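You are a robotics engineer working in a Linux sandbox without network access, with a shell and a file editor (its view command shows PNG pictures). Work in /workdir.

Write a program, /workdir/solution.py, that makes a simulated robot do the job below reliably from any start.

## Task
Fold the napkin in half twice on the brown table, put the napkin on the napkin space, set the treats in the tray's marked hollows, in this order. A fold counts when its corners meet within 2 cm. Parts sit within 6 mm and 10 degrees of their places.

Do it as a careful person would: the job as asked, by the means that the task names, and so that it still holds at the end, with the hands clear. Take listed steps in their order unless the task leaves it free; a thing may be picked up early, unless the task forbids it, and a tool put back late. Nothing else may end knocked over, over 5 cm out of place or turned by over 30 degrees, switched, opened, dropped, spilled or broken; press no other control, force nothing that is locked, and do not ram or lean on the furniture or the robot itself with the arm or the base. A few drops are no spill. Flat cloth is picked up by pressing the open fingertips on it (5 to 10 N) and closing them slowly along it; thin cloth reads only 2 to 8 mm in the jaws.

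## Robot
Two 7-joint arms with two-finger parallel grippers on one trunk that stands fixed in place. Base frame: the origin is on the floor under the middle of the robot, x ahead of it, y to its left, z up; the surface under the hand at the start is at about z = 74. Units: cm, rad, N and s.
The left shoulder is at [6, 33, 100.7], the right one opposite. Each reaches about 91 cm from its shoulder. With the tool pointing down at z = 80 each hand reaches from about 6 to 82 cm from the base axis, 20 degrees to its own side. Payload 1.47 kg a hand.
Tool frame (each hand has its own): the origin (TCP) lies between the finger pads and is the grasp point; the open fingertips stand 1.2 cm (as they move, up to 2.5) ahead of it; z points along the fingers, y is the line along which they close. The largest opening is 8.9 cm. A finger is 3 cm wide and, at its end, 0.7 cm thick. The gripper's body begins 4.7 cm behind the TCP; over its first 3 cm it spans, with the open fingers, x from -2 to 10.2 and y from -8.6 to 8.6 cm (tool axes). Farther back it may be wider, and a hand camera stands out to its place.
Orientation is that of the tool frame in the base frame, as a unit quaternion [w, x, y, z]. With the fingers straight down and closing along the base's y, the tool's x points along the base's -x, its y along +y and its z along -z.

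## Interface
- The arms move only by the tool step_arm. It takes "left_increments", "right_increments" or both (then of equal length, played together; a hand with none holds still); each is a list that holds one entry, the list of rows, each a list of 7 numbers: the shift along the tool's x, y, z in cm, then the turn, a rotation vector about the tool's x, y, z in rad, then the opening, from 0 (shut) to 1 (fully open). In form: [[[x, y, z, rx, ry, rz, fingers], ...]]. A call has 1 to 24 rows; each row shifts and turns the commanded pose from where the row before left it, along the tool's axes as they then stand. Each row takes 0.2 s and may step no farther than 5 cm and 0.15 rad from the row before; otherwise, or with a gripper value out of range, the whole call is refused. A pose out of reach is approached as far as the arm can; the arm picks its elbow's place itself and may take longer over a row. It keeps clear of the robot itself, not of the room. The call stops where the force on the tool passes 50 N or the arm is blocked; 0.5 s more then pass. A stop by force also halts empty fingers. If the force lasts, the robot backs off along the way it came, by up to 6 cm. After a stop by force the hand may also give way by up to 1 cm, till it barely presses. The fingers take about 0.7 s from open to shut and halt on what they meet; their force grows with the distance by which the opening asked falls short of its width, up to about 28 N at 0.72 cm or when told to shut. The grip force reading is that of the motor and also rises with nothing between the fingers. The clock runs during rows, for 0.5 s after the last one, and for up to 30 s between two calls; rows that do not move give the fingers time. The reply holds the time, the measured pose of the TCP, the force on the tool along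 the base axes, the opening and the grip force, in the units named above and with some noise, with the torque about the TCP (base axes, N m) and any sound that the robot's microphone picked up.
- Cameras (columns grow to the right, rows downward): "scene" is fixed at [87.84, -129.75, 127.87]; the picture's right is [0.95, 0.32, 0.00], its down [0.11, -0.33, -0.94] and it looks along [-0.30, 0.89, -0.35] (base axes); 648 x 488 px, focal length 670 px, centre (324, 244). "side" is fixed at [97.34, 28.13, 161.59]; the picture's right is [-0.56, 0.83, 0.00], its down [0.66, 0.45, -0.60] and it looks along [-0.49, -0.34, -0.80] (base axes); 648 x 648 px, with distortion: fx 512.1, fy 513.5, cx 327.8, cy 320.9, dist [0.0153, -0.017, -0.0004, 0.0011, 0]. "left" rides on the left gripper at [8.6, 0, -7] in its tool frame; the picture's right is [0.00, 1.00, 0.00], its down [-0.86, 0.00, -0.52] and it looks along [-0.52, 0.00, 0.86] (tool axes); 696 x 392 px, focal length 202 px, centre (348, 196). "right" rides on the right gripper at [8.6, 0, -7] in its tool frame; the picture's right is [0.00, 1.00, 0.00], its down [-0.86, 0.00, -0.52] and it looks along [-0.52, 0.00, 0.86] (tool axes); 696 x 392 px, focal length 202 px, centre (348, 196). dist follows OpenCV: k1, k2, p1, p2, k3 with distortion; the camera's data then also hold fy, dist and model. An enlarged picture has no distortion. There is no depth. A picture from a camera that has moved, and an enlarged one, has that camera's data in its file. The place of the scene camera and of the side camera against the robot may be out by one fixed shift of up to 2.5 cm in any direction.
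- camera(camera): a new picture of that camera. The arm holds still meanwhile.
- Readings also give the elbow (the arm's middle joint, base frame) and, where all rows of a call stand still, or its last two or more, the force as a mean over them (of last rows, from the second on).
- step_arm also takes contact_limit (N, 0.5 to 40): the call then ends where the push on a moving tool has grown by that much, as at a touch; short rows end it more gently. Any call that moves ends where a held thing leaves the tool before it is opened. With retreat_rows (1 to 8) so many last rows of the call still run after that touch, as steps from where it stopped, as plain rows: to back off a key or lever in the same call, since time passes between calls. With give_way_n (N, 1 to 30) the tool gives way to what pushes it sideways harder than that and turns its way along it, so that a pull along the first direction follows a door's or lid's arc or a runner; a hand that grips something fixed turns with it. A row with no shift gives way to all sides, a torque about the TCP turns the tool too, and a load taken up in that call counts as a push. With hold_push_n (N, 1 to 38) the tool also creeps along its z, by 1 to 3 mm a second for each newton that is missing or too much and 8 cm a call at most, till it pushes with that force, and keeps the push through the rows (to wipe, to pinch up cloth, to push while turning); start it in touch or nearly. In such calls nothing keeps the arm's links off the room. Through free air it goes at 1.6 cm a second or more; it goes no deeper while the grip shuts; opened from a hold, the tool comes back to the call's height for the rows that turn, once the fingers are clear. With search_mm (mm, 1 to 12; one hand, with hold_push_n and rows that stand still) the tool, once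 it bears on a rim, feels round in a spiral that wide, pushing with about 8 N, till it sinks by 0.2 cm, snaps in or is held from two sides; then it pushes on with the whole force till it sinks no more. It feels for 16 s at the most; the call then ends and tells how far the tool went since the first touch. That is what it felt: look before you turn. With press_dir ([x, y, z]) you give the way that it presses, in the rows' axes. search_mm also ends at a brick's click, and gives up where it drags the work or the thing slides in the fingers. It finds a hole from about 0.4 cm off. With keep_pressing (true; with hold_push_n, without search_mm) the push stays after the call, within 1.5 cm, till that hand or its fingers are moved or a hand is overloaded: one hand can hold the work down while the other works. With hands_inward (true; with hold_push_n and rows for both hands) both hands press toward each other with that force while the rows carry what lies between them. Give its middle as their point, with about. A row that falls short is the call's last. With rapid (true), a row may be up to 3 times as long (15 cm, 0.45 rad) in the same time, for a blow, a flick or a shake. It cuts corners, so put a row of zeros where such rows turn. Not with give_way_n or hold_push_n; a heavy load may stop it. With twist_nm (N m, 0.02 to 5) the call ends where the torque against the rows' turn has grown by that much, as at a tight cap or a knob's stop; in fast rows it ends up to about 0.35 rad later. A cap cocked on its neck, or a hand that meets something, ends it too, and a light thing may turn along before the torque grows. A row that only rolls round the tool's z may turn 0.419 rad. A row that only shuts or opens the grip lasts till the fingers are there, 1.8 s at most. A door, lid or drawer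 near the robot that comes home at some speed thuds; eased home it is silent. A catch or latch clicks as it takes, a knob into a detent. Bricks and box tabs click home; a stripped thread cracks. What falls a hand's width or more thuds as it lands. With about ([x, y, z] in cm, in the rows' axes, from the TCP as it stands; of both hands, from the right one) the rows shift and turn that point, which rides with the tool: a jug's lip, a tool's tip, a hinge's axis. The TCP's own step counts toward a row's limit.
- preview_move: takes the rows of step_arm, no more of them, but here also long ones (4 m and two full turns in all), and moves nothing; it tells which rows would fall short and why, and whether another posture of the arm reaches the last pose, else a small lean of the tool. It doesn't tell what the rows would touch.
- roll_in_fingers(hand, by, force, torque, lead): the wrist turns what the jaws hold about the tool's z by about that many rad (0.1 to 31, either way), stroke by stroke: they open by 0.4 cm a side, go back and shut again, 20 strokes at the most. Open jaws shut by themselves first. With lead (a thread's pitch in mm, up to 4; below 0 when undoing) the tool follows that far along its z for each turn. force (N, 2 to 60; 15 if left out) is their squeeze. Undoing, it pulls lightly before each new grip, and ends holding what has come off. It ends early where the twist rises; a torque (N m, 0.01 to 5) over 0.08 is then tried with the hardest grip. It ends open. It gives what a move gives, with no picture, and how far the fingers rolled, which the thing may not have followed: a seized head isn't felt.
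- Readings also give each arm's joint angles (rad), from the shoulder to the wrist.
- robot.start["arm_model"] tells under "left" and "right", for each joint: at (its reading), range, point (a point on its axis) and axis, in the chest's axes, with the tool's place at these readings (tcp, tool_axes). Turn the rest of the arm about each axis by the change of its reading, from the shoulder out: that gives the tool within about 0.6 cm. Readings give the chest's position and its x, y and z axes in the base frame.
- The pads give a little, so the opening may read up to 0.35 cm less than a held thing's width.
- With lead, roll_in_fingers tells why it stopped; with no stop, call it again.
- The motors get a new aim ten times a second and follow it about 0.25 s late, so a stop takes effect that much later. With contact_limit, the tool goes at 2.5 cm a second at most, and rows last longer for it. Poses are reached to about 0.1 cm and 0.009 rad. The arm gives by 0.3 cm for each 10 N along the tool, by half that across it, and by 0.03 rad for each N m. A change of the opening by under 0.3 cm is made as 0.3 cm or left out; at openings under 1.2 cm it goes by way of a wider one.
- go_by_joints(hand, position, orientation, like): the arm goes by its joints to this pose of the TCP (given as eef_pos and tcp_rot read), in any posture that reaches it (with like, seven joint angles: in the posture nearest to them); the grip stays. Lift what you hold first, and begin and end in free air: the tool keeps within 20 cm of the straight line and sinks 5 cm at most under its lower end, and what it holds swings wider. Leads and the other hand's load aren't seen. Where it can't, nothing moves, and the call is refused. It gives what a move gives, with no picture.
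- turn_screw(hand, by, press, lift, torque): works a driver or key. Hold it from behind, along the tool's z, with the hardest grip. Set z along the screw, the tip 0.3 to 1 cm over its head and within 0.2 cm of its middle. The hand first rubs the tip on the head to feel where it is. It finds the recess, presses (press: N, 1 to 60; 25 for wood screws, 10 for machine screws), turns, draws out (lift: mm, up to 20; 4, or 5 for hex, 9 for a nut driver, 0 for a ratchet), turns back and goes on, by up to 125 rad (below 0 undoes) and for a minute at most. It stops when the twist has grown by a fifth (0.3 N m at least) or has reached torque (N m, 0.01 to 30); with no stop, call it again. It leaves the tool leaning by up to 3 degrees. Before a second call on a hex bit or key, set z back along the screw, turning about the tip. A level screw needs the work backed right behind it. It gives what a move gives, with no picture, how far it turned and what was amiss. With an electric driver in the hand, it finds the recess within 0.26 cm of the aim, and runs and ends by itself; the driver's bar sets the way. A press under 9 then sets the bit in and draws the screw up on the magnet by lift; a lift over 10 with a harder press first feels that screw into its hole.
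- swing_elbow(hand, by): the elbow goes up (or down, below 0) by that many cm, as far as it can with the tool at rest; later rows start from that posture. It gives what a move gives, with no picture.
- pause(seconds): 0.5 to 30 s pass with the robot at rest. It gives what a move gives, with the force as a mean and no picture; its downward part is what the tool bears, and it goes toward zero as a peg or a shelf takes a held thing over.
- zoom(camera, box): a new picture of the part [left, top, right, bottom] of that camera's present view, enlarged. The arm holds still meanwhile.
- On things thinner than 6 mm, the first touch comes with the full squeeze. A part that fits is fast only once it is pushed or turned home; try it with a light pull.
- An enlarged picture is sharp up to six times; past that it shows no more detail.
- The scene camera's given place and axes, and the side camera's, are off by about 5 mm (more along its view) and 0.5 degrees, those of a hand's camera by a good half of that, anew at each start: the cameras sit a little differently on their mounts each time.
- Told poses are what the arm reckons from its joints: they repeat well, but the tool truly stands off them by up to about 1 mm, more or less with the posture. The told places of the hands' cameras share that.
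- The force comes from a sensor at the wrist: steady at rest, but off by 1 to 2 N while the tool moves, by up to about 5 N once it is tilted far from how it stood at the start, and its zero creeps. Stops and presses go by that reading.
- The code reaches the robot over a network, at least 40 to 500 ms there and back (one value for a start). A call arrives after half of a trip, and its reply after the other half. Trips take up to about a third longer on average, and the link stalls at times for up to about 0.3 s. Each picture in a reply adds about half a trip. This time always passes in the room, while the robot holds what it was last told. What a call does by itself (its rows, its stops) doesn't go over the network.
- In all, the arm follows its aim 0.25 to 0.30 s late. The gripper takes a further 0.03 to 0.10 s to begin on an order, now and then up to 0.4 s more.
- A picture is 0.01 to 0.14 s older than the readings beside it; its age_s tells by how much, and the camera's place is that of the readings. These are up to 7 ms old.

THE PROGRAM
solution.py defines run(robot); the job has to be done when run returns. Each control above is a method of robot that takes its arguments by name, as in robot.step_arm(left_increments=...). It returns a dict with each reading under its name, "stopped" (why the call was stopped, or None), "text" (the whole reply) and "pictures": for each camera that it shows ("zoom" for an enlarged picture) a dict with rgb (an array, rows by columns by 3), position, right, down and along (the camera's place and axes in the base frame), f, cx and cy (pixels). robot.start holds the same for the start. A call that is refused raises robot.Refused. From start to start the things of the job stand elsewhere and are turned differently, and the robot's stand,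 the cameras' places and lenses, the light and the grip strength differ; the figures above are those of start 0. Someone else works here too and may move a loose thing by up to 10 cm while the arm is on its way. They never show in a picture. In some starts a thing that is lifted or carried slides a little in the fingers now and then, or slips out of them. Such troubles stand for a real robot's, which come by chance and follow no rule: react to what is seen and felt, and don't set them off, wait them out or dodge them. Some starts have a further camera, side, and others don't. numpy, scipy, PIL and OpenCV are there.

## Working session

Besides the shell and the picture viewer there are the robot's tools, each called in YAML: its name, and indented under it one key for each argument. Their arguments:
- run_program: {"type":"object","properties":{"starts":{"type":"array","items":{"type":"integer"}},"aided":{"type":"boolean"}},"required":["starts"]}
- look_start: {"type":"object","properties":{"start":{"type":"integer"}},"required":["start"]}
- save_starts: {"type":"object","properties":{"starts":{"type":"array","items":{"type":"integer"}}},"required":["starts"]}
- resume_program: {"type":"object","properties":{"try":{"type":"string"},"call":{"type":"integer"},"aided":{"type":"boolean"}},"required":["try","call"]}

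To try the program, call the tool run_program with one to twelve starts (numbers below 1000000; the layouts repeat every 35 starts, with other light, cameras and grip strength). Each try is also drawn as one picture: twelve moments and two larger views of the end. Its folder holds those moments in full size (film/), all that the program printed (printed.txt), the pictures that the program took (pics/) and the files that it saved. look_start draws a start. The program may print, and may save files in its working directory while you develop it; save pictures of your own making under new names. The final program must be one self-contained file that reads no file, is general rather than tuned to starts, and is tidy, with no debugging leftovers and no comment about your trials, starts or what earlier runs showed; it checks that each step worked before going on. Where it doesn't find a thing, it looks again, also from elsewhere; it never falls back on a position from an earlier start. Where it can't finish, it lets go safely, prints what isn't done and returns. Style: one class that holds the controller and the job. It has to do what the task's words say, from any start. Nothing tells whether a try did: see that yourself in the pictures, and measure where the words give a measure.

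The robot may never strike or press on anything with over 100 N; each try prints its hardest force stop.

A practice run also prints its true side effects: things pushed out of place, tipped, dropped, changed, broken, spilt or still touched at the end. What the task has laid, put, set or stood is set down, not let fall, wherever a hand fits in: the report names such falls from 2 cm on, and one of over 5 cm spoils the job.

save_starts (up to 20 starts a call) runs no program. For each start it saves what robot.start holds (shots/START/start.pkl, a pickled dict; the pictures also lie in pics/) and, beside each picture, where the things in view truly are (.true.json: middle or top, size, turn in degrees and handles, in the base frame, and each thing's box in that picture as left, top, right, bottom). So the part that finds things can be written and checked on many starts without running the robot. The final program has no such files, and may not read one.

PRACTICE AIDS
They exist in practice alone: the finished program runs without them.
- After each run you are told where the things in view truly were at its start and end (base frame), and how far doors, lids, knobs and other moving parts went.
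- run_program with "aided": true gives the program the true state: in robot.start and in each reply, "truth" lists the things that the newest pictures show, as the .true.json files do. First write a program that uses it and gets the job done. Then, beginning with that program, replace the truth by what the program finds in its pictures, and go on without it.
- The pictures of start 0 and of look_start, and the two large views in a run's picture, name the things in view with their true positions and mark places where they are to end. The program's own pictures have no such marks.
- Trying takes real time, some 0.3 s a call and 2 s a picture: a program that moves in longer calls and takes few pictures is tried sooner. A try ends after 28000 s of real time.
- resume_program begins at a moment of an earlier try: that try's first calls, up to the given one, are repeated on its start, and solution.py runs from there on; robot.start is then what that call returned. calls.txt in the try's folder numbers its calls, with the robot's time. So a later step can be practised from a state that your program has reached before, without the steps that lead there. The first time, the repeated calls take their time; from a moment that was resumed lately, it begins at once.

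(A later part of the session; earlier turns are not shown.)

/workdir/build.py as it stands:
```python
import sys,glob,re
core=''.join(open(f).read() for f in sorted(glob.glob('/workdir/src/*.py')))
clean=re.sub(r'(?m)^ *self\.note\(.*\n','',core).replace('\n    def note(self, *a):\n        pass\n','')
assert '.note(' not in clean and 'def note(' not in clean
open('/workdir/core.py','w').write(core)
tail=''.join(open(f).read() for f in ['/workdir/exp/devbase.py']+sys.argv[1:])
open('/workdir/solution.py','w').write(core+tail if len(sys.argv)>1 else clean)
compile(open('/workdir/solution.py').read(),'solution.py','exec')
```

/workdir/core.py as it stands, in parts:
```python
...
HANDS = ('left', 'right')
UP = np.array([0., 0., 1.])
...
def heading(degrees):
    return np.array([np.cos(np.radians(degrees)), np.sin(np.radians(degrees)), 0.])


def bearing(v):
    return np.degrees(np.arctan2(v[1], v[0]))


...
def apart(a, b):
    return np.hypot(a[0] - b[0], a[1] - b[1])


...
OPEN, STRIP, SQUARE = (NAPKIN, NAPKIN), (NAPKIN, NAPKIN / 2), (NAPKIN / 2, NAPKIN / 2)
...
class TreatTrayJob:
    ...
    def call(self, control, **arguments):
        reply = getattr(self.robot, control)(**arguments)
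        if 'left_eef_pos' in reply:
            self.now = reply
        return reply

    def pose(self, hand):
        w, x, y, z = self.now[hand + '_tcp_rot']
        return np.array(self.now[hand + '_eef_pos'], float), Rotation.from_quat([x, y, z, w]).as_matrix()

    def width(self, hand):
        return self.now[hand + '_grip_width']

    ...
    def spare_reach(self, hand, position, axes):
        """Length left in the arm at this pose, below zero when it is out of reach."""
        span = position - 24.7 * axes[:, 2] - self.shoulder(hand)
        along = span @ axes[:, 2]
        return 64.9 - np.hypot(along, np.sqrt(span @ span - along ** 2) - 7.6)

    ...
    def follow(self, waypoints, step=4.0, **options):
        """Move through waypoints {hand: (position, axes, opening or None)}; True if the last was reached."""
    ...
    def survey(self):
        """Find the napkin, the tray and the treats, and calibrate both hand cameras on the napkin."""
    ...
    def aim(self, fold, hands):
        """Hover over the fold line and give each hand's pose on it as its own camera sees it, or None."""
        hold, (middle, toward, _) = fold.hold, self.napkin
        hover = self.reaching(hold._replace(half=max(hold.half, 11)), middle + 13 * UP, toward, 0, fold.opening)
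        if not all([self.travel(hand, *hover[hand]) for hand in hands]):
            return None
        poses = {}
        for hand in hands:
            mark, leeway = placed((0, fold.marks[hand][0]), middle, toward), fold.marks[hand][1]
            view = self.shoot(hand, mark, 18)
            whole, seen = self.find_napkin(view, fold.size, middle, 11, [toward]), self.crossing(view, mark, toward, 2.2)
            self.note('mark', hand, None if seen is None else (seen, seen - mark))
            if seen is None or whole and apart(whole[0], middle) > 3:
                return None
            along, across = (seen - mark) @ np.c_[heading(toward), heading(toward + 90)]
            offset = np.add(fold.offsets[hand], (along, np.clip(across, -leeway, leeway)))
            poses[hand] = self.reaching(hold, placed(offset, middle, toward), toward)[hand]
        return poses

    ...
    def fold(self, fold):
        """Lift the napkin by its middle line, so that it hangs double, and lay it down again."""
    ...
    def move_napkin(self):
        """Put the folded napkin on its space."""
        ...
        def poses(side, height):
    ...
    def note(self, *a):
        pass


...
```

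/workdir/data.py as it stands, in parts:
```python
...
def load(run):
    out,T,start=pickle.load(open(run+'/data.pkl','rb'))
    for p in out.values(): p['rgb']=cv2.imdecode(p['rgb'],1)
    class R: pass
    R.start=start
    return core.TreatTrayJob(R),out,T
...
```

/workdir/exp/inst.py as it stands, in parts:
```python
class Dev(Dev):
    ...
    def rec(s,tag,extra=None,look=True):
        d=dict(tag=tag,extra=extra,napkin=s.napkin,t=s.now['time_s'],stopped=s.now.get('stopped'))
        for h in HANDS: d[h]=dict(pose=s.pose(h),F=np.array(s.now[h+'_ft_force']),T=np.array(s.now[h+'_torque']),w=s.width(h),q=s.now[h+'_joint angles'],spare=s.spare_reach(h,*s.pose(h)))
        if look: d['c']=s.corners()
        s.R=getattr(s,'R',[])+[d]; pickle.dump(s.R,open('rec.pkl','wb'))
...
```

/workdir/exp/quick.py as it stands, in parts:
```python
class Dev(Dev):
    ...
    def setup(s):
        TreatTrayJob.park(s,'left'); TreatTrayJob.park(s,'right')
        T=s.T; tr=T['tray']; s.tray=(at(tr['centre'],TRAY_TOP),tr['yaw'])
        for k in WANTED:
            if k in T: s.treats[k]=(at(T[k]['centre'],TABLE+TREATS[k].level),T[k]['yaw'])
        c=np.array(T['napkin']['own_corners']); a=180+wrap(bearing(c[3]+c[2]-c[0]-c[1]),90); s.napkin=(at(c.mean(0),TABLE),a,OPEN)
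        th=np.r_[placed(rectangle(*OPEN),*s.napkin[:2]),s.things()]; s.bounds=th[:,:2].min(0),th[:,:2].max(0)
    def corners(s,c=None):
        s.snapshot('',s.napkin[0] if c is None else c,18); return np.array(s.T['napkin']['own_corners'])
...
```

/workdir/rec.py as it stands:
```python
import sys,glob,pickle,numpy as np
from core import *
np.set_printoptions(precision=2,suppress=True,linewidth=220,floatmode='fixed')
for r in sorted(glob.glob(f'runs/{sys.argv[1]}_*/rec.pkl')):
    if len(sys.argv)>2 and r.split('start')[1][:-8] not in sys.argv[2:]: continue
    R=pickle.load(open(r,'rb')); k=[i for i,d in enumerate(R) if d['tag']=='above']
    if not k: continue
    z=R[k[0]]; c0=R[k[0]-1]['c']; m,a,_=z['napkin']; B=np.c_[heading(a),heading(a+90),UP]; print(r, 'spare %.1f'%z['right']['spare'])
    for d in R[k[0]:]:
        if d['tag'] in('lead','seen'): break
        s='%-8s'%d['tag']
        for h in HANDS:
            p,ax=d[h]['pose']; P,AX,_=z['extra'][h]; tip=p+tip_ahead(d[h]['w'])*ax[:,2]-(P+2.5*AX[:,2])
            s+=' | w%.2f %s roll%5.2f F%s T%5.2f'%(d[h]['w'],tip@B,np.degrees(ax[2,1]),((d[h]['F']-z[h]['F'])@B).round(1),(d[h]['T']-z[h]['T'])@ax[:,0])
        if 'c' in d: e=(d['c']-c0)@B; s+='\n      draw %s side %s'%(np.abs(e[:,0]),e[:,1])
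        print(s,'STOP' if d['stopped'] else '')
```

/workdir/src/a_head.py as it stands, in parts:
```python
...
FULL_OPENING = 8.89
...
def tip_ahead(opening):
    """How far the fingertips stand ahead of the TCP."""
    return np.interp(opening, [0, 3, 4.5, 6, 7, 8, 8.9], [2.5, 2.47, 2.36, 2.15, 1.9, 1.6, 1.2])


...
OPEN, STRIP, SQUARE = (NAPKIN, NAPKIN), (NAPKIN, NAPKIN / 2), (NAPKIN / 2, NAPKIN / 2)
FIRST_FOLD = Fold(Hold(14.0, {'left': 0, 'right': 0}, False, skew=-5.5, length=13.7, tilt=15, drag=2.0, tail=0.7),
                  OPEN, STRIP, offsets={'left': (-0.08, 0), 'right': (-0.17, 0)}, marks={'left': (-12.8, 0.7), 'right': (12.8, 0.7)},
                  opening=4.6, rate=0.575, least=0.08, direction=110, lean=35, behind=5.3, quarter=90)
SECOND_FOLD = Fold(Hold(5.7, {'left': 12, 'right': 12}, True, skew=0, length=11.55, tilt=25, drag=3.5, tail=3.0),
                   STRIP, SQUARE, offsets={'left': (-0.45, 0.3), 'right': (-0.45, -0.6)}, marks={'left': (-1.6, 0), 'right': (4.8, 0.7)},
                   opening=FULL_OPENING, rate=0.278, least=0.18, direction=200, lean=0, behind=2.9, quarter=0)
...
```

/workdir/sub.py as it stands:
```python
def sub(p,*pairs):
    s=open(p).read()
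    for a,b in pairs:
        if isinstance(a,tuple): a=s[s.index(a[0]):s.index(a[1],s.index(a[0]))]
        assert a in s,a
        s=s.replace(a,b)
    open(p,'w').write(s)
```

```bash
cd /workdir && python - <<'E'
from sub import sub
sub('src/g_cloth.py',("whole and apart(whole[0], middle) > 3:","whole and abs((whole[0] - middle) @ heading(toward)) > 3:"))
E
cat > rec2.py <<'E'
import sys,glob,pickle,numpy as np
from core import *
np.set_printoptions(precision=1,suppress=True,linewidth=220,floatmode='fixed')
for r in sorted(glob.glob(f'runs/{sys.argv[1]}_*/rec.pkl')):
    if len(sys.argv)>2 and r.split('start')[1][:-8] not in sys.argv[2:]: continue
    R=pickle.load(open(r,'rb')); k=[i for i,d in enumerate(R) if d['tag']=='above']
    if not k: continue
    print(r)
    for d in R[k[0]:]:
        if 'c' not in d: continue
        tips=np.array([d[h]['pose'][0]+2.5*d[h]['pose'][1][:,2] for h in HANDS])
        if d['tag']=='seen': m,a=d['napkin'][:2]
        elif d['tag']=='lead' and d['napkin'][2]==SQUARE: m,a=tips[1],d['extra'][1]
        else: m=tips.mean(0); a=bearing(tips[1]-tips[0])-90
        e=(d['c']-m)@np.c_[heading(a),heading(a+90),UP]
        print('  %-8s'%d['tag'],'al',e[:,0],'ac',e[:,1],'z',e[:,2],'dist',np.hypot(e[:,0],e[:,2]),'w %.2f %.2f'%(d['left']['w'],d['right']['w']))
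E
python rec2.py 055
```

```text
runs/055_start1401/rec.pkl
  closing  al [-13.4  14.1  14.2 -13.2] ac [7.5 8.1 7.7 7.9] z [-0.2 -0.2 -0.1 -0.1] dist [13.4 14.1 14.2 13.2] w 4.35 4.44
  closing  al [-11.2  11.7  11.8 -11.1] ac [7.5 8.2 8.1 7.8] z [-0.3 -0.3 -0.2 -0.3] dist [11.2 11.8 11.8 11.1] w 0.24 0.21
  lead     al [-2.3  0.4  1.2 -2.3] ac [7.3 8.3 7.6 6.6] z [-11.2 -11.8 -11.9 -10.3] dist [11.5 11.8 12.0 10.6] w 0.24 0.21
  lead     al [-11.3 -10.3 -10.4 -10.9] ac [6.9 8.0 8.0 6.9] z [-1.4 -1.3 -1.4 -0.9] dist [11.4 10.4 10.5 11.0] w 0.24 0.21
  seen     al [-8.3 -7.2 -7.4 -7.9] ac [7.7 8.6 8.7 7.8] z [0.0 0.1 0.0 0.2] dist [8.3 7.2 7.4 7.9] w 8.85 3.96
  seen     al [-8.5 -7.4 -7.6 -8.1] ac [7.4 8.4 8.4 7.6] z [0.0 0.1 0.0 0.2] dist [8.5 7.4 7.6 8.1] w 8.85 3.96
  lead     al [-3.1 -3.4 -2.1 -3.9] ac [6.6 7.7 7.7 6.0] z [-12.1 -11.2 -11.9 -11.3] dist [12.5 11.7 12.1 12.0] w 8.85 0.21
  lead     al [-3.0 -2.5 -1.8 -3.7] ac [6.7 7.9 7.6 5.8] z [-12.2 -11.5 -12.3 -11.5] dist [12.6 11.8 12.4 12.1] w 8.85 0.21
  lead     al [-12.7 -11.6 -12.1 -12.3] ac [6.2 7.1 7.0 5.9] z [-1.3 -1.1 -1.3 -0.8] dist [12.7 11.7 12.2 12.3] w 8.85 0.21
  seen     al [-8.4 -7.3 -7.7 -8.0] ac [8.0 8.9 8.7 7.9] z [-0.2 -0.2 -0.2  0.2] dist [8.4 7.3 7.7 8.0] w 8.85 3.09
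runs/055_start1428/rec.pkl
  closing  al [-13.1  14.3  14.2 -13.2] ac [7.8 7.7 7.8 8.1] z [-0.2 -0.1  0.1 -0.2] dist [13.1 14.3 14.2 13.2] w 4.44 4.44
  closing  al [-10.7  12.0  11.9 -10.7] ac [8.2 7.9 8.1 8.3] z [-0.3 -0.3 -0.1 -0.2] dist [10.7 12.0 11.9 10.7] w 0.56 0.24
  lead     al [-2.9  0.7  1.4 -3.2] ac [7.6 7.7 7.9 8.3] z [-11.0 -12.4 -12.1 -10.0] dist [11.3 12.4 12.1 10.5] w 0.24 0.24
  lead     al [-10.8 -11.5 -10.6 -10.5] ac [7.9 7.0 7.7 8.3] z [-0.6 -1.3 -1.3 -0.4] dist [10.8 11.6 10.7 10.5] w 0.24 0.24
  seen     al [-8.4 -9.1 -8.4 -7.7] ac [7.7 6.7 7.4 8.1] z [0.7 0.0 0.0 0.9] dist [8.4 9.1 8.4 7.8] w 8.88 4.00
  seen     al [-8.3 -9.0 -8.3 -7.6] ac [7.7 6.8 7.5 8.1] z [0.7 0.0 0.0 0.9] dist [8.3 9.0 8.3 7.7] w 8.88 4.00
  lead     al [-2.9 -1.3 -0.9 -3.4] ac [7.3 7.0 7.2 7.6] z [-11.7 -12.7 -12.5 -11.1] dist [12.0 12.7 12.5 11.6] w 8.88 0.24
  lead     al [-2.8 -1.2 -0.1 -3.7] ac [6.8 7.0 7.2 7.7] z [-11.8 -12.6 -12.4 -10.8] dist [12.1 12.7 12.4 11.4] w 8.88 0.24
  lead     al [-11.3 -11.9 -11.5 -11.0] ac [7.2 6.6 7.2 7.8] z [-1.2 -1.3 -1.3 -1.1] dist [11.4 12.0 11.6 11.0] w 8.88 0.24
  seen     al [-8.2 -8.9 -8.5 -7.4] ac [7.0 6.2 6.9 7.9] z [ 0.0 -0.2 -0.2  0.6] dist [8.2 8.9 8.5 7.5] w 8.88 2.20
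runs/055_start1457/rec.pkl
  closing  al [-13.0  14.2  14.2 -13.2] ac [7.8 7.8 7.7 8.0] z [-0.3 -0.3 -0.2 -0.2] dist [13.0 14.2 14.2 13.2] w 4.32 4.32
  closing  al [-10.5  12.0  11.7 -10.8] ac [8.0 7.7 7.9 8.0] z [-0.3 -0.3 -0.2 -0.2] dist [10.5 12.0 11.7 10.8] w 0.24 0.20
  lead     al [-1.5 -1.1 -0.1 -2.5] ac [7.4 7.4 7.4 8.0] z [-10.9 -12.2 -12.0 -10.3] dist [11.0 12.3 12.0 10.6] w 0.24 0.20
  lead     al [-10.8 -11.8 -10.8 -11.0] ac [7.6 6.9 7.4 7.8] z [-1.2 -1.3 -1.3 -1.2] dist [10.9 11.9 10.9 11.1] w 0.24 0.20
  seen     al [-7.9 -8.9 -8.0 -7.8] ac [7.5 6.7 7.3 7.8] z [0.1 0.0 0.0 0.2] dist [7.9 8.9 8.0 7.8] w 8.84 4.01
  seen     al [-7.9 -8.9 -8.0 -7.8] ac [7.6 6.8 7.4 7.9] z [0.1 0.0 0.0 0.2] dist [7.9 8.9 8.0 7.8] w 8.84 4.01
  lead     al [-1.1 -0.1  1.0 -1.6] ac [6.7 5.7 5.8 6.3] z [-12.6 -13.9 -13.3 -12.4] dist [12.7 13.9 13.3 12.5] w 8.84 0.31
  lead     al [-1.3 -0.2  1.5 -2.0] ac [6.9 5.7 5.6 6.3] z [-12.4 -13.9 -13.3 -12.2] dist [12.5 13.9 13.4 12.3] w 8.84 0.24
  lead     al [-12.0 -12.8 -11.2 -12.1] ac [6.3 5.4 6.1 6.5] z [-0.9 -0.7 -0.9 -0.8] dist [12.0 12.8 11.2 12.1] w 8.84 0.24
  seen     al [-8.0 -8.9 -7.2 -8.2] ac [7.3 6.4 7.0 7.5] z [-0.2  0.0 -0.2  0.0] dist [8.1 8.9 7.2 8.2] w 8.84 2.24
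runs/055_start1459/rec.pkl
  closing  al [-13.0  14.3  14.2 -13.2] ac [8.0 7.8 7.9 8.0] z [-0.3 -0.3 -0.2 -0.3] dist [13.0 14.3 14.2 13.2] w 4.48 4.44
  closing  al [-10.6  12.0  11.9 -10.9] ac [8.0 7.8 7.9 7.7] z [-0.4 -0.4 -0.3 -0.4] dist [10.6 12.0 11.9 10.9] w 0.18 0.18
  lead     al [-1.3 -1.0  2.4 -1.8] ac [7.3 7.2 7.5 6.8] z [-10.8 -12.2 -11.9 -10.2] dist [10.9 12.3 12.2 10.4] w 0.18 0.18
  lead     al [-10.4 -11.1 -10.4 -10.4] ac [8.0 7.7 8.1 7.7] z [-1.2 -1.2 -1.3 -1.1] dist [10.5 11.1 10.5 10.4] w 0.18 0.18
  seen     al [-8.2 -9.1 -8.7 -7.8] ac [7.9 7.3 7.8 7.6] z [0.1 0.1 0.0 0.2] dist [8.2 9.1 8.7 7.8] w 8.84 4.00
  seen     al [-8.2 -9.1 -8.7 -7.8] ac [7.9 7.4 7.8 7.6] z [0.1 0.1 0.0 0.2] dist [8.2 9.1 8.7 7.8] w 8.84 4.00
  lead     al [-1.2 -0.1  1.6 -1.8] ac [7.5 7.4 7.7 6.9] z [-11.7 -12.6 -12.2 -11.2] dist [11.8 12.6 12.3 11.4] w 8.84 0.18
  lead     al [-1.1 -0.9  1.3 -3.1] ac [7.4 7.5 7.8 6.8] z [-11.6 -12.5 -12.2 -11.1] dist [11.7 12.6 12.3 11.6] w 8.84 0.18
  lead     al [-12.1 -12.2 -12.5 -12.1] ac [7.2 7.3 7.7 6.4] z [-0.9 -1.0 -1.2 -0.6] dist [12.2 12.3 12.5 12.1] w 8.84 0.18
  seen     al [-8.1 -8.5 -8.7 -8.0] ac [8.0 7.8 8.2 7.3] z [ 0.0  0.0 -0.2  0.4] dist [8.1 8.5 8.7 8.0] w 8.84 2.26
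```

```bash
cd /workdir
cat > exp/st.py <<'E'
class Dev(Dev):
    gather=0; rate=.278; push=7
    def park(s,h):
        if s.napkin[2]==SQUARE and s.ferry: TreatTrayJob.park(s,h)
    def lead(s,hold,steps):
        TreatTrayJob.lead(s,hold,steps)
        if s.napkin[2]!=OPEN: s.rec('lead',steps[-1][:2])
    def rec(s,tag,extra=None,look=True):
        d=dict(tag=tag,extra=extra,napkin=s.napkin,t=s.now['time_s'],stopped=s.now.get('stopped'))
        if look: d['c']=s.corners()
        for h in HANDS: d[h]=dict(pose=s.pose(h),F=np.array(s.now[h+'_ft_force']),T=np.array(s.now[h+'_torque']),w=s.width(h),spare=s.spare_reach(h,*s.pose(h)))
        s.R=getattr(s,'R',[])+[d]; pickle.dump(s.R,open('rec.pkl','wb'))
    def see_napkin(s):
        try: return super().see_napkin()
        finally: s.rec('seen',look=False); s.R[-1]['c']=np.array(s.T['napkin']['own_corners']); pickle.dump(s.R,open('rec.pkl','wb'))
    def close(self,hands,openings):
        for _ in range(6):
            rows = [[[0] * 6 + [width / FULL_OPENING] for width in openings[:24]]]
            reply = self.call('step_arm', hold_push_n=self.push, **{hand + '_increments': rows for hand in hands})
            openings = openings[openings < max(map(self.width, hands))] if reply['stopped'] else openings[24:]
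            if not len(openings): break
    def pinch(self,poses,opening,rate):
        if self.napkin[2]==OPEN: return super().pinch(poses,opening,rate)
        sunk = tip_ahead(0) - tip_ahead(opening) - 0.9; rate=self.rate
        self.follow([{hand: (position + sunk * axes[:, 2] + z * UP, axes, opening) for hand, (position, axes, _) in poses.items()} for z in (5, 0)])
        self.rec('above',poses,False)
        if self.gather:
            part=opening-self.gather
            self.close(poses,np.r_[[opening]*3,np.linspace(opening,part,round(self.gather/.33)+1),part]); self.rec('closing')
            rows=[[0,0,z,0,0,0,w/FULL_OPENING] for z,w in ((-.6,part),(-.5,part),(0,part),(0,opening),(0,opening),(1.,opening))]
            self.call('step_arm',**{h+'_increments':[rows] for h in poses}); self.rec('closing')
        self.close(poses,np.r_[[opening] * 3, np.linspace(opening, 0, round(opening / rate) + 1), 0, 0]); self.rec('closing')
        self.opening.update(dict.fromkeys(poses, 0.))
        self.note('pinch', [(hand, self.width(hand)) for hand in poses])
def trial(j,name,off,lean,gather=0,length=10.8,ferry=False,across=(.3,-.6),opening=FULL_OPENING,**k):
    j.gather=gather; j.ferry=ferry; j.__dict__.update(k); j.note('VAR',name); off-=.1*isinstance(j,Dev)*hasattr(j,'setup')
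    j.setup() if hasattr(j,'setup') else j.survey()
    try:
        j.fold(FIRST_FOLD)
        j.fold(SECOND_FOLD._replace(hold=SECOND_FOLD.hold._replace(length=length),lean=lean,opening=opening,behind=length-8.65,offsets={'left':(off,across[0]),'right':(off,across[1])}))
        if ferry: j.move_napkin()
    finally: print(name,*j.gaps,'real %.0f'%(time.time()-j.t0))
E
cat > exp/v.py <<'E'
@guarded
def run(j):
    trial(j,*[('g12l0',0,0,1.2),('g19l0',0,0,1.9),('g12l15',0,15,1.2),('g19l15',0,15,1.9)][j.start_no//35%4])
E
python build.py exp/quick.py exp/st.py exp/v.py; python -c "
print([35*k+l for k in range(44,48) for l in (28,31,22)])"
```

```text
[1568, 1571, 1562, 1603, 1606, 1597, 1638, 1641, 1632, 1673, 1676, 1667]
```

run_program:
  starts: [1568,1571,1562,1603,1606,1597,1638,1641,1632,1673,1676,1667]
  aided: true

```text
start 1568: the program ran to its end; ended at 93 s after 34 calls; force stops 0; side effects: none; picture: runs/056_start1568/film.png
truly, at the start (base frame, cm): napkin middle [57.3, 12.7, 74.2], its own corners [[39.7, 26.6, 74.0], [42.9, -4.4, 74.0], [74.7, -1.6, 74.1], [71.5, 30.2, 74.0]], 100% lying open; brown table top [66.0, -10.0, 74.0], turned -90.0 degrees; napkin space top [45.9, -30.7, 74.8], turned -84.0 degrees; wooden treat tray middle [46.8, -39.8, 74.9], turned -84.0 degrees; small milk bottle middle [77.6, -13.4, 79.2], turned -134.0 degrees; mince pie middle [63.2, -11.3, 75.4], turned -149.0 degrees; small orange middle [68.9, -53.9, 76.2], turned 118.0 degrees; small apple middle [67.6, -25.2, 76.4], turned -160.0 degrees; carrot middle [70.3, -12.4, 75.1], turned -5.0 degrees
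truly, at the end (base frame, cm): napkin middle [44.8, 12.6, 74.4], its own corners [[54.9, 9.0, 74.0], [53.6, 8.3, 74.1], [53.5, 7.8, 74.0], [54.6, 8.7, 74.1]], 23% lying open; brown table top [66.0, -10.0, 74.0], turned -90.0 degrees; napkin space top [45.9, -30.7, 74.8], turned -84.0 degrees; wooden treat tray middle [46.8, -39.8, 74.9], turned -84.0 degrees; small milk bottle middle [77.6, -13.4, 79.2], turned -134.0 degrees; mince pie middle [63.2, -11.3, 75.4], turned -149.0 degrees; small orange middle [68.9, -53.9, 76.2], turned 118.0 degrees; small apple middle [67.6, -25.2, 76.4], turned -160.0 degrees; carrot middle [70.3, -12.4, 75.1], turned -5.0 degrees
g12l0 strip 0.6 square 1.8 real 381

start 1571: the program ran to its end; ended at 87 s after 34 calls; force stops 0; side effects: none; picture: runs/056_start1571/film.png
truly, at the start (base frame, cm): napkin middle [51.2, 17.0, 74.2], its own corners [[37.0, 34.3, 74.0], [33.5, 3.4, 74.0], [65.2, -0.7, 74.1], [68.8, 31.1, 74.0]], 100% lying open; brown table top [61.0, -5.0, 74.0], turned -90.0 degrees; napkin space top [42.7, -28.6, 74.8], turned -93.0 degrees; wooden treat tray middle [42.2, -37.7, 74.9], turned -93.0 degrees; small milk bottle middle [71.3, -17.2, 79.2], turned 85.0 degrees; mince pie middle [63.7, -31.0, 75.4], turned 139.0 degrees; small orange middle [60.9, -50.4, 76.2], turned 44.0 degrees; small apple middle [73.5, -38.9, 76.4], turned 166.0 degrees; carrot middle [52.9, -8.8, 75.1], turned 2.0 degrees
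truly, at the end (base frame, cm): napkin middle [46.0, 12.4, 74.4], its own corners [[55.4, 7.1, 74.0], [55.3, 8.5, 74.1], [54.9, 8.4, 74.0], [54.7, 6.7, 74.1]], 23% lying open; brown table top [61.0, -5.0, 74.0], turned -90.0 degrees; napkin space top [42.7, -28.6, 74.8], turned -93.0 degrees; wooden treat tray middle [42.2, -37.7, 74.9], turned -93.0 degrees; small milk bottle middle [71.3, -17.2, 79.2], turned 85.0 degrees; mince pie middle [63.7, -31.0, 75.4], turned 139.0 degrees; small orange middle [60.9, -50.4, 76.2], turned 44.0 degrees; small apple middle [73.5, -38.9, 76.4], turned 166.0 degrees; carrot middle [52.9, -8.8, 75.1], turned 2.0 degrees
g12l0 strip 0.2 square 1.9 real 329

start 1562: the program ran to its end; ended at 120 s after 42 calls; force stops 0; side effects: none; picture: runs/056_start1562/film.png
truly, at the start (base frame, cm): napkin middle [52.0, 27.6, 74.2], its own corners [[34.3, 41.3, 74.0], [37.7, 10.4, 74.0], [69.6, 13.5, 74.1], [66.0, 45.2, 74.0]], 100% lying open; brown table top [61.0, 5.0, 74.0], turned -90.0 degrees; napkin space top [41.6, -8.6, 74.8], turned -88.0 degrees; wooden treat tray middle [41.9, -17.8, 74.9], turned -88.0 degrees; small milk bottle middle [55.6, -43.3, 79.2], turned -176.0 degrees; mince pie middle [72.7, 9.1, 75.4], turned -95.0 degrees; small orange middle [59.3, -10.7, 76.2], turned -115.0 degrees; small apple middle [69.3, -31.8, 76.4], turned -48.0 degrees; carrot middle [61.3, 0.8, 75.1], turned -35.0 degrees
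truly, at the end (base frame, cm): napkin middle [46.3, 13.0, 74.8], its own corners [[55.3, 8.9, 74.1], [55.6, 9.0, 74.0], [54.1, 6.9, 74.0], [55.4, 9.2, 74.1]], 20% lying open; brown table top [61.0, 5.0, 74.0], turned -90.0 degrees; napkin space top [41.6, -8.6, 74.8], turned -88.0 degrees; wooden treat tray middle [41.9, -17.8, 74.9], turned -88.0 degrees; small milk bottle middle [55.6, -43.3, 79.2], turned -176.0 degrees; mince pie middle [72.7, 9.1, 75.4], turned -95.0 degrees; small orange middle [59.3, -10.7, 76.2], turned -115.0 degrees; small apple middle [69.3, -31.8, 76.4], turned -48.0 degrees; carrot middle [61.3, 0.8, 75.1], turned -35.0 degrees
g12l0 strip 0.5 square 2.6 real 425

start 1603: the program ran to its end; ended at 89 s after 35 calls; force stops 0; side effects: none; picture: runs/056_start1603/film.png
truly, at the start (base frame, cm): napkin middle [57.3, 12.7, 74.2], its own corners [[39.7, 26.6, 74.0], [42.9, -4.4, 74.0], [74.7, -1.6, 74.1], [71.5, 30.2, 74.0]], 100% lying open; brown table top [66.0, -10.0, 74.0], turned -90.0 degrees; napkin space top [45.8, -30.8, 74.8], turned -84.0 degrees; wooden treat tray middle [46.8, -39.9, 74.9], turned -84.0 degrees; small milk bottle middle [77.5, -13.5, 79.2], turned -134.0 degrees; mince pie middle [63.2, -11.4, 75.4], turned -149.0 degrees; small orange middle [68.9, -53.9, 76.2], turned 117.0 degrees; small apple middle [67.6, -25.2, 76.4], turned -160.0 degrees; carrot middle [70.3, -12.4, 75.1], turned -5.0 degrees
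truly, at the end (base frame, cm): napkin middle [45.5, 12.3, 74.6], its own corners [[55.4, 7.3, 74.0], [54.1, 8.4, 74.0], [53.6, 7.3, 74.0], [54.9, 7.3, 74.1]], 23% lying open; brown table top [66.0, -10.0, 74.0], turned -90.0 degrees; napkin space top [45.8, -30.8, 74.8], turned -84.0 degrees; wooden treat tray middle [46.8, -39.9, 74.9], turned -84.0 degrees; small milk bottle middle [77.5, -13.5, 79.2], turned -134.0 degrees; mince pie middle [63.2, -11.4, 75.4], turned -149.0 degrees; small orange middle [68.9, -53.9, 76.2], turned 117.0 degrees; small apple middle [67.6, -25.2, 76.4], turned -160.0 degrees; carrot middle [70.3, -12.4, 75.1], turned -5.0 degrees
g19l0 strip 0.4 square 1.9 real 336

start 1606: the program ran to its end; ended at 96 s after 35 calls; force stops 0; side effects: none; picture: runs/056_start1606/film.png
truly, at the start (base frame, cm): napkin middle [51.2, 17.0, 74.2], its own corners [[37.0, 34.3, 74.0], [33.5, 3.4, 74.0], [65.2, -0.7, 74.1], [68.8, 31.1, 74.0]], 100% lying open; brown table top [61.0, -5.0, 74.0], turned -90.0 degrees; napkin space top [42.7, -28.6, 74.8], turned -93.0 degrees; wooden treat tray middle [42.2, -37.7, 74.9], turned -93.0 degrees; small milk bottle middle [71.3, -17.2, 79.2], turned 85.0 degrees; mince pie middle [63.7, -31.0, 75.4], turned 139.0 degrees; small orange middle [60.9, -50.4, 76.2], turned 44.0 degrees; small apple middle [73.5, -38.9, 76.4], turned 166.0 degrees; carrot middle [52.9, -8.8, 75.1], turned 2.0 degrees
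truly, at the end (base frame, cm): napkin middle [44.6, 12.3, 74.5], its own corners [[54.6, 7.9, 74.1], [53.7, 8.3, 74.0], [53.5, 7.7, 74.0], [54.4, 8.1, 74.7]], 24% lying open; brown table top [61.0, -5.0, 74.0], turned -90.0 degrees; napkin space top [42.7, -28.6, 74.8], turned -93.0 degrees; wooden treat tray middle [42.2, -37.7, 74.9], turned -93.0 degrees; small milk bottle middle [71.3, -17.2, 79.2], turned 85.0 degrees; mince pie middle [63.7, -31.0, 75.4], turned 139.0 degrees; small orange middle [60.9, -50.4, 76.2], turned 44.0 degrees; small apple middle [73.5, -38.9, 76.4], turned 166.0 degrees; carrot middle [52.9, -8.8, 75.1], turned 2.0 degrees
g19l0 strip 0.7 square 1.2 real 362

start 1597: the program ran to its end; ended at 106 s after 36 calls; force stops 0; side effects: none; picture: runs/056_start1597/film.png
truly, at the start (base frame, cm): napkin middle [52.0, 27.6, 74.2], its own corners [[34.3, 41.3, 74.0], [37.7, 10.4, 74.0], [69.6, 13.5, 74.1], [66.0, 45.2, 74.0]], 100% lying open; brown table top [61.0, 5.0, 74.0], turned -90.0 degrees; napkin space top [41.6, -8.6, 74.8], turned -88.0 degrees; wooden treat tray middle [41.9, -17.8, 74.9], turned -88.0 degrees; small milk bottle middle [55.6, -43.3, 79.2], turned -176.0 degrees; mince pie middle [72.7, 9.1, 75.4], turned -95.0 degrees; small orange middle [59.3, -10.7, 76.2], turned -115.0 degrees; small apple middle [69.3, -31.8, 76.4], turned -48.0 degrees; carrot middle [61.3, 0.8, 75.1], turned -35.0 degrees
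truly, at the end (base frame, cm): napkin middle [45.3, 13.5, 74.5], its own corners [[55.1, 9.4, 74.1], [54.6, 9.8, 74.0], [54.1, 9.1, 74.0], [54.6, 8.9, 74.2]], 23% lying open; brown table top [61.0, 5.0, 74.0], turned -90.0 degrees; napkin space top [41.6, -8.6, 74.8], turned -88.0 degrees; wooden treat tray middle [41.9, -17.8, 74.9], turned -88.0 degrees; small milk bottle middle [55.6, -43.3, 79.2], turned -176.0 degrees; mince pie middle [72.7, 9.1, 75.4], turned -95.0 degrees; small orange middle [59.3, -10.7, 76.2], turned -115.0 degrees; small apple middle [69.3, -31.8, 76.4], turned -48.0 degrees; carrot middle [61.3, 0.8, 75.1], turned -35.0 degrees
g19l0 strip 0.3 square 1.0 real 407

start 1638: the program ran to its end; ended at 94 s after 34 calls; force stops 0; side effects: none; picture: runs/056_start1638/film.png
truly, at the start (base frame, cm): napkin middle [57.3, 12.7, 74.2], its own corners [[39.7, 26.6, 74.0], [42.9, -4.4, 74.0], [74.7, -1.6, 74.1], [71.5, 30.2, 74.0]], 100% lying open; brown table top [66.0, -10.0, 74.0], turned -90.0 degrees; napkin space top [45.8, -30.8, 74.8], turned -84.0 degrees; wooden treat tray middle [46.8, -39.9, 74.9], turned -84.0 degrees; small milk bottle middle [77.5, -13.5, 79.2], turned -134.0 degrees; mince pie middle [63.2, -11.4, 75.4], turned -149.0 degrees; small orange middle [68.9, -53.9, 76.2], turned 117.0 degrees; small apple middle [67.6, -25.2, 76.4], turned -160.0 degrees; carrot middle [70.3, -12.4, 75.1], turned -5.0 degrees
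truly, at the end (base frame, cm): napkin middle [47.0, 11.2, 74.4], its own corners [[57.2, 7.0, 74.0], [55.7, 6.5, 74.0], [55.5, 6.3, 74.0], [56.4, 6.4, 74.1]], 23% lying open; brown table top [66.0, -10.0, 74.0], turned -90.0 degrees; napkin space top [45.8, -30.8, 74.8], turned -84.0 degrees; wooden treat tray middle [46.8, -39.9, 74.9], turned -84.0 degrees; small milk bottle middle [77.5, -13.5, 79.2], turned -134.0 degrees; mince pie middle [63.2, -11.4, 75.4], turned -149.0 degrees; small orange middle [68.9, -53.9, 76.2], turned 117.0 degrees; small apple middle [67.6, -25.2, 76.4], turned -160.0 degrees; carrot middle [70.3, -12.4, 75.1], turned -5.0 degrees
g12l15 strip 0.3 square 1.8 real 346

start 1641: the program ran to its end; ended at 87 s after 34 calls; force stops 0; side effects: none; picture: runs/056_start1641/film.png
truly, at the start (base frame, cm): napkin middle [51.2, 17.0, 74.2], its own corners [[37.0, 34.3, 74.0], [33.5, 3.4, 74.0], [65.2, -0.7, 74.1], [68.8, 31.1, 74.0]], 100% lying open; brown table top [61.0, -5.0, 74.0], turned -90.0 degrees; napkin space top [42.7, -28.6, 74.8], turned -93.0 degrees; wooden treat tray middle [42.2, -37.7, 74.9], turned -93.0 degrees; small milk bottle middle [71.3, -17.2, 79.2], turned 85.0 degrees; mince pie middle [63.7, -31.0, 75.4], turned 139.0 degrees; small orange middle [60.9, -50.4, 76.2], turned 44.0 degrees; small apple middle [73.5, -38.9, 76.4], turned 166.0 degrees; carrot middle [52.9, -8.8, 75.1], turned 2.0 degrees; blue greeting card middle [87.0, 7.0, 79.3], turned -81.0 degrees
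truly, at the end (base frame, cm): napkin middle [48.0, 11.5, 74.3], its own corners [[57.5, 6.2, 74.0], [57.3, 7.6, 74.1], [57.0, 7.5, 74.0], [56.8, 5.6, 74.1]], 24% lying open; brown table top [61.0, -5.0, 74.0], turned -90.0 degrees; napkin space top [42.7, -28.6, 74.8], turned -93.0 degrees; wooden treat tray middle [42.2, -37.7, 74.9], turned -93.0 degrees; small milk bottle middle [71.3, -17.2, 79.2], turned 85.0 degrees; mince pie middle [63.7, -31.0, 75.4], turned 139.0 degrees; small orange middle [60.9, -50.4, 76.2], turned 44.0 degrees; small apple middle [73.5, -38.9, 76.4], turned 166.0 degrees; carrot middle [52.9, -8.8, 75.1], turned 2.0 degrees
g12l15 strip 0.2 square 2.1 real 311

start 1632: the program ran to its end; ended at 89 s after 35 calls; force stops 0; side effects: none; picture: runs/056_start1632/film.png
truly, at the start (base frame, cm): napkin middle [52.0, 27.6, 74.2], its own corners [[34.3, 41.3, 74.0], [37.7, 10.4, 74.0], [69.6, 13.5, 74.1], [66.0, 45.2, 74.0]], 100% lying open; brown table top [61.0, 5.0, 74.0], turned -90.0 degrees; napkin space top [41.6, -8.6, 74.8], turned -88.0 degrees; wooden treat tray middle [41.9, -17.8, 74.9], turned -88.0 degrees; small milk bottle middle [55.6, -43.3, 79.2], turned -176.0 degrees; mince pie middle [72.7, 9.1, 75.4], turned -95.0 degrees; small orange middle [59.3, -10.7, 76.2], turned -115.0 degrees; small apple middle [69.3, -31.8, 76.4], turned -48.0 degrees; carrot middle [61.3, 0.8, 75.1], turned -35.0 degrees
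truly, at the end (base frame, cm): napkin middle [48.2, 14.2, 74.3], its own corners [[57.9, 9.8, 74.0], [56.9, 9.6, 74.1], [57.2, 9.5, 74.0], [57.9, 10.1, 74.1]], 23% lying open; brown table top [61.0, 5.0, 74.0], turned -90.0 degrees; napkin space top [41.6, -8.6, 74.8], turned -88.0 degrees; wooden treat tray middle [41.9, -17.8, 74.9], turned -88.0 degrees; small milk bottle middle [55.6, -43.3, 79.2], turned -176.0 degrees; mince pie middle [72.7, 9.1, 75.4], turned -95.0 degrees; small orange middle [59.3, -10.7, 76.2], turned -115.0 degrees; small apple middle [69.3, -31.8, 76.4], turned -48.0 degrees; carrot middle [61.3, 0.8, 75.1], turned -35.0 degrees
g12l15 strip 0.2 square 1.1 real 337

start 1673: the program ran to its end; ended at 86 s after 34 calls; force stops 0; side effects: none; picture: runs/056_start1673/film.png
truly, at the start (base frame, cm): napkin middle [57.3, 12.7, 74.2], its own corners [[39.7, 26.6, 74.0], [42.9, -4.4, 74.0], [74.7, -1.6, 74.1], [71.5, 30.2, 74.0]], 100% lying open; brown table top [66.0, -10.0, 74.0], turned -90.0 degrees; napkin space top [45.9, -30.7, 74.8], turned -84.0 degrees; wooden treat tray middle [46.8, -39.8, 74.9], turned -84.0 degrees; small milk bottle middle [77.6, -13.4, 79.2], turned -134.0 degrees; mince pie middle [63.2, -11.3, 75.4], turned -149.0 degrees; small orange middle [68.9, -53.9, 76.2], turned 118.0 degrees; small apple middle [67.6, -25.2, 76.4], turned -160.0 degrees; carrot middle [70.3, -12.4, 75.1], turned -5.0 degrees
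truly, at the end (base frame, cm): napkin middle [47.2, 11.2, 74.4], its own corners [[57.0, 7.1, 74.0], [56.4, 6.9, 74.0], [55.9, 6.3, 74.0], [56.9, 7.2, 74.1]], 23% lying open; brown table top [66.0, -10.0, 74.0], turned -90.0 degrees; napkin space top [45.9, -30.7, 74.8], turned -84.0 degrees; wooden treat tray middle [46.8, -39.8, 74.9], turned -84.0 degrees; small milk bottle middle [77.6, -13.4, 79.2], turned -134.0 degrees; mince pie middle [63.2, -11.3, 75.4], turned -149.0 degrees; small orange middle [68.9, -53.9, 76.2], turned 118.0 degrees; small apple middle [67.6, -25.2, 76.4], turned -160.0 degrees; carrot middle [70.3, -12.4, 75.1], turned -5.0 degrees
g19l15 strip 0.2 square 1.4 real 322

start 1676: the program ran to its end; ended at 95 s after 34 calls; force stops 0; side effects: none; picture: runs/056_start1676/film.png
truly, at the start (base frame, cm): napkin middle [51.2, 17.0, 74.2], its own corners [[37.0, 34.3, 74.0], [33.5, 3.4, 74.0], [65.2, -0.7, 74.1], [68.8, 31.1, 74.0]], 100% lying open; brown table top [61.0, -5.0, 74.0], turned -90.0 degrees; napkin space top [42.7, -28.6, 74.8], turned -93.0 degrees; wooden treat tray middle [42.2, -37.7, 74.9], turned -93.0 degrees; small milk bottle middle [71.3, -17.2, 79.2], turned 85.0 degrees; mince pie middle [63.7, -31.0, 75.4], turned 139.0 degrees; small orange middle [60.9, -50.4, 76.2], turned 44.0 degrees; small apple middle [73.5, -38.9, 76.4], turned 166.0 degrees; carrot middle [52.9, -8.8, 75.1], turned 2.0 degrees; blue greeting card middle [87.0, 7.0, 79.3], turned -81.0 degrees
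truly, at the end (base frame, cm): napkin middle [46.9, 11.4, 74.5], its own corners [[56.8, 7.3, 74.0], [56.0, 7.4, 74.1], [56.0, 7.0, 74.1], [56.7, 7.9, 74.1]], 24% lying open; brown table top [61.0, -5.0, 74.0], turned -90.0 degrees; napkin space top [42.7, -28.6, 74.8], turned -93.0 degrees; wooden treat tray middle [42.2, -37.7, 74.9], turned -93.0 degrees; small milk bottle middle [71.3, -17.2, 79.2], turned 85.0 degrees; mince pie middle [63.7, -31.0, 75.4], turned 139.0 degrees; small orange middle [60.9, -50.4, 76.2], turned 44.0 degrees; small apple middle [73.5, -38.9, 76.4], turned 166.0 degrees; carrot middle [52.9, -8.8, 75.1], turned 2.0 degrees
g19l15 strip 0.3 square 1.1 real 360

start 1667: the program ran to its end; ended at 99 s after 35 calls; force stops 0; side effects: none; picture: runs/056_start1667/film.png
truly, at the start (base frame, cm): napkin middle [52.0, 27.6, 74.2], its own corners [[34.3, 41.3, 74.0], [37.7, 10.4, 74.0], [69.6, 13.5, 74.1], [66.0, 45.2, 74.0]], 100% lying open; brown table top [61.0, 5.0, 74.0], turned -90.0 degrees; napkin space top [41.6, -8.6, 74.8], turned -88.0 degrees; wooden treat tray middle [41.9, -17.8, 74.9], turned -88.0 degrees; small milk bottle middle [55.6, -43.3, 79.2], turned -176.0 degrees; mince pie middle [72.7, 9.1, 75.4], turned -95.0 degrees; small orange middle [59.3, -10.7, 76.2], turned -115.0 degrees; small apple middle [69.3, -31.8, 76.4], turned -48.0 degrees; carrot middle [61.3, 0.8, 75.1], turned -35.0 degrees; white greeting card middle [87.0, -41.0, 79.3], turned -106.0 degrees; blue greeting card middle [87.0, 17.0, 79.3], turned -81.0 degrees
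truly, at the end (base frame, cm): napkin middle [47.8, 14.0, 74.5], its own corners [[57.7, 9.5, 74.0], [57.1, 10.3, 74.0], [56.2, 9.0, 74.0], [57.3, 10.2, 74.1]], 23% lying open; brown table top [61.0, 5.0, 74.0], turned -90.0 degrees; napkin space top [41.6, -8.6, 74.8], turned -88.0 degrees; wooden treat tray middle [41.9, -17.8, 74.9], turned -88.0 degrees; small milk bottle middle [55.6, -43.3, 79.2], turned -176.0 degrees; mince pie middle [72.7, 9.1, 75.4], turned -95.0 degrees; small orange middle [59.3, -10.7, 76.2], turned -115.0 degrees; small apple middle [69.3, -31.8, 76.4], turned -48.0 degrees; carrot middle [61.3, 0.8, 75.1], turned -35.0 degrees
g19l15 strip 0.2 square 1.6 real 356
```

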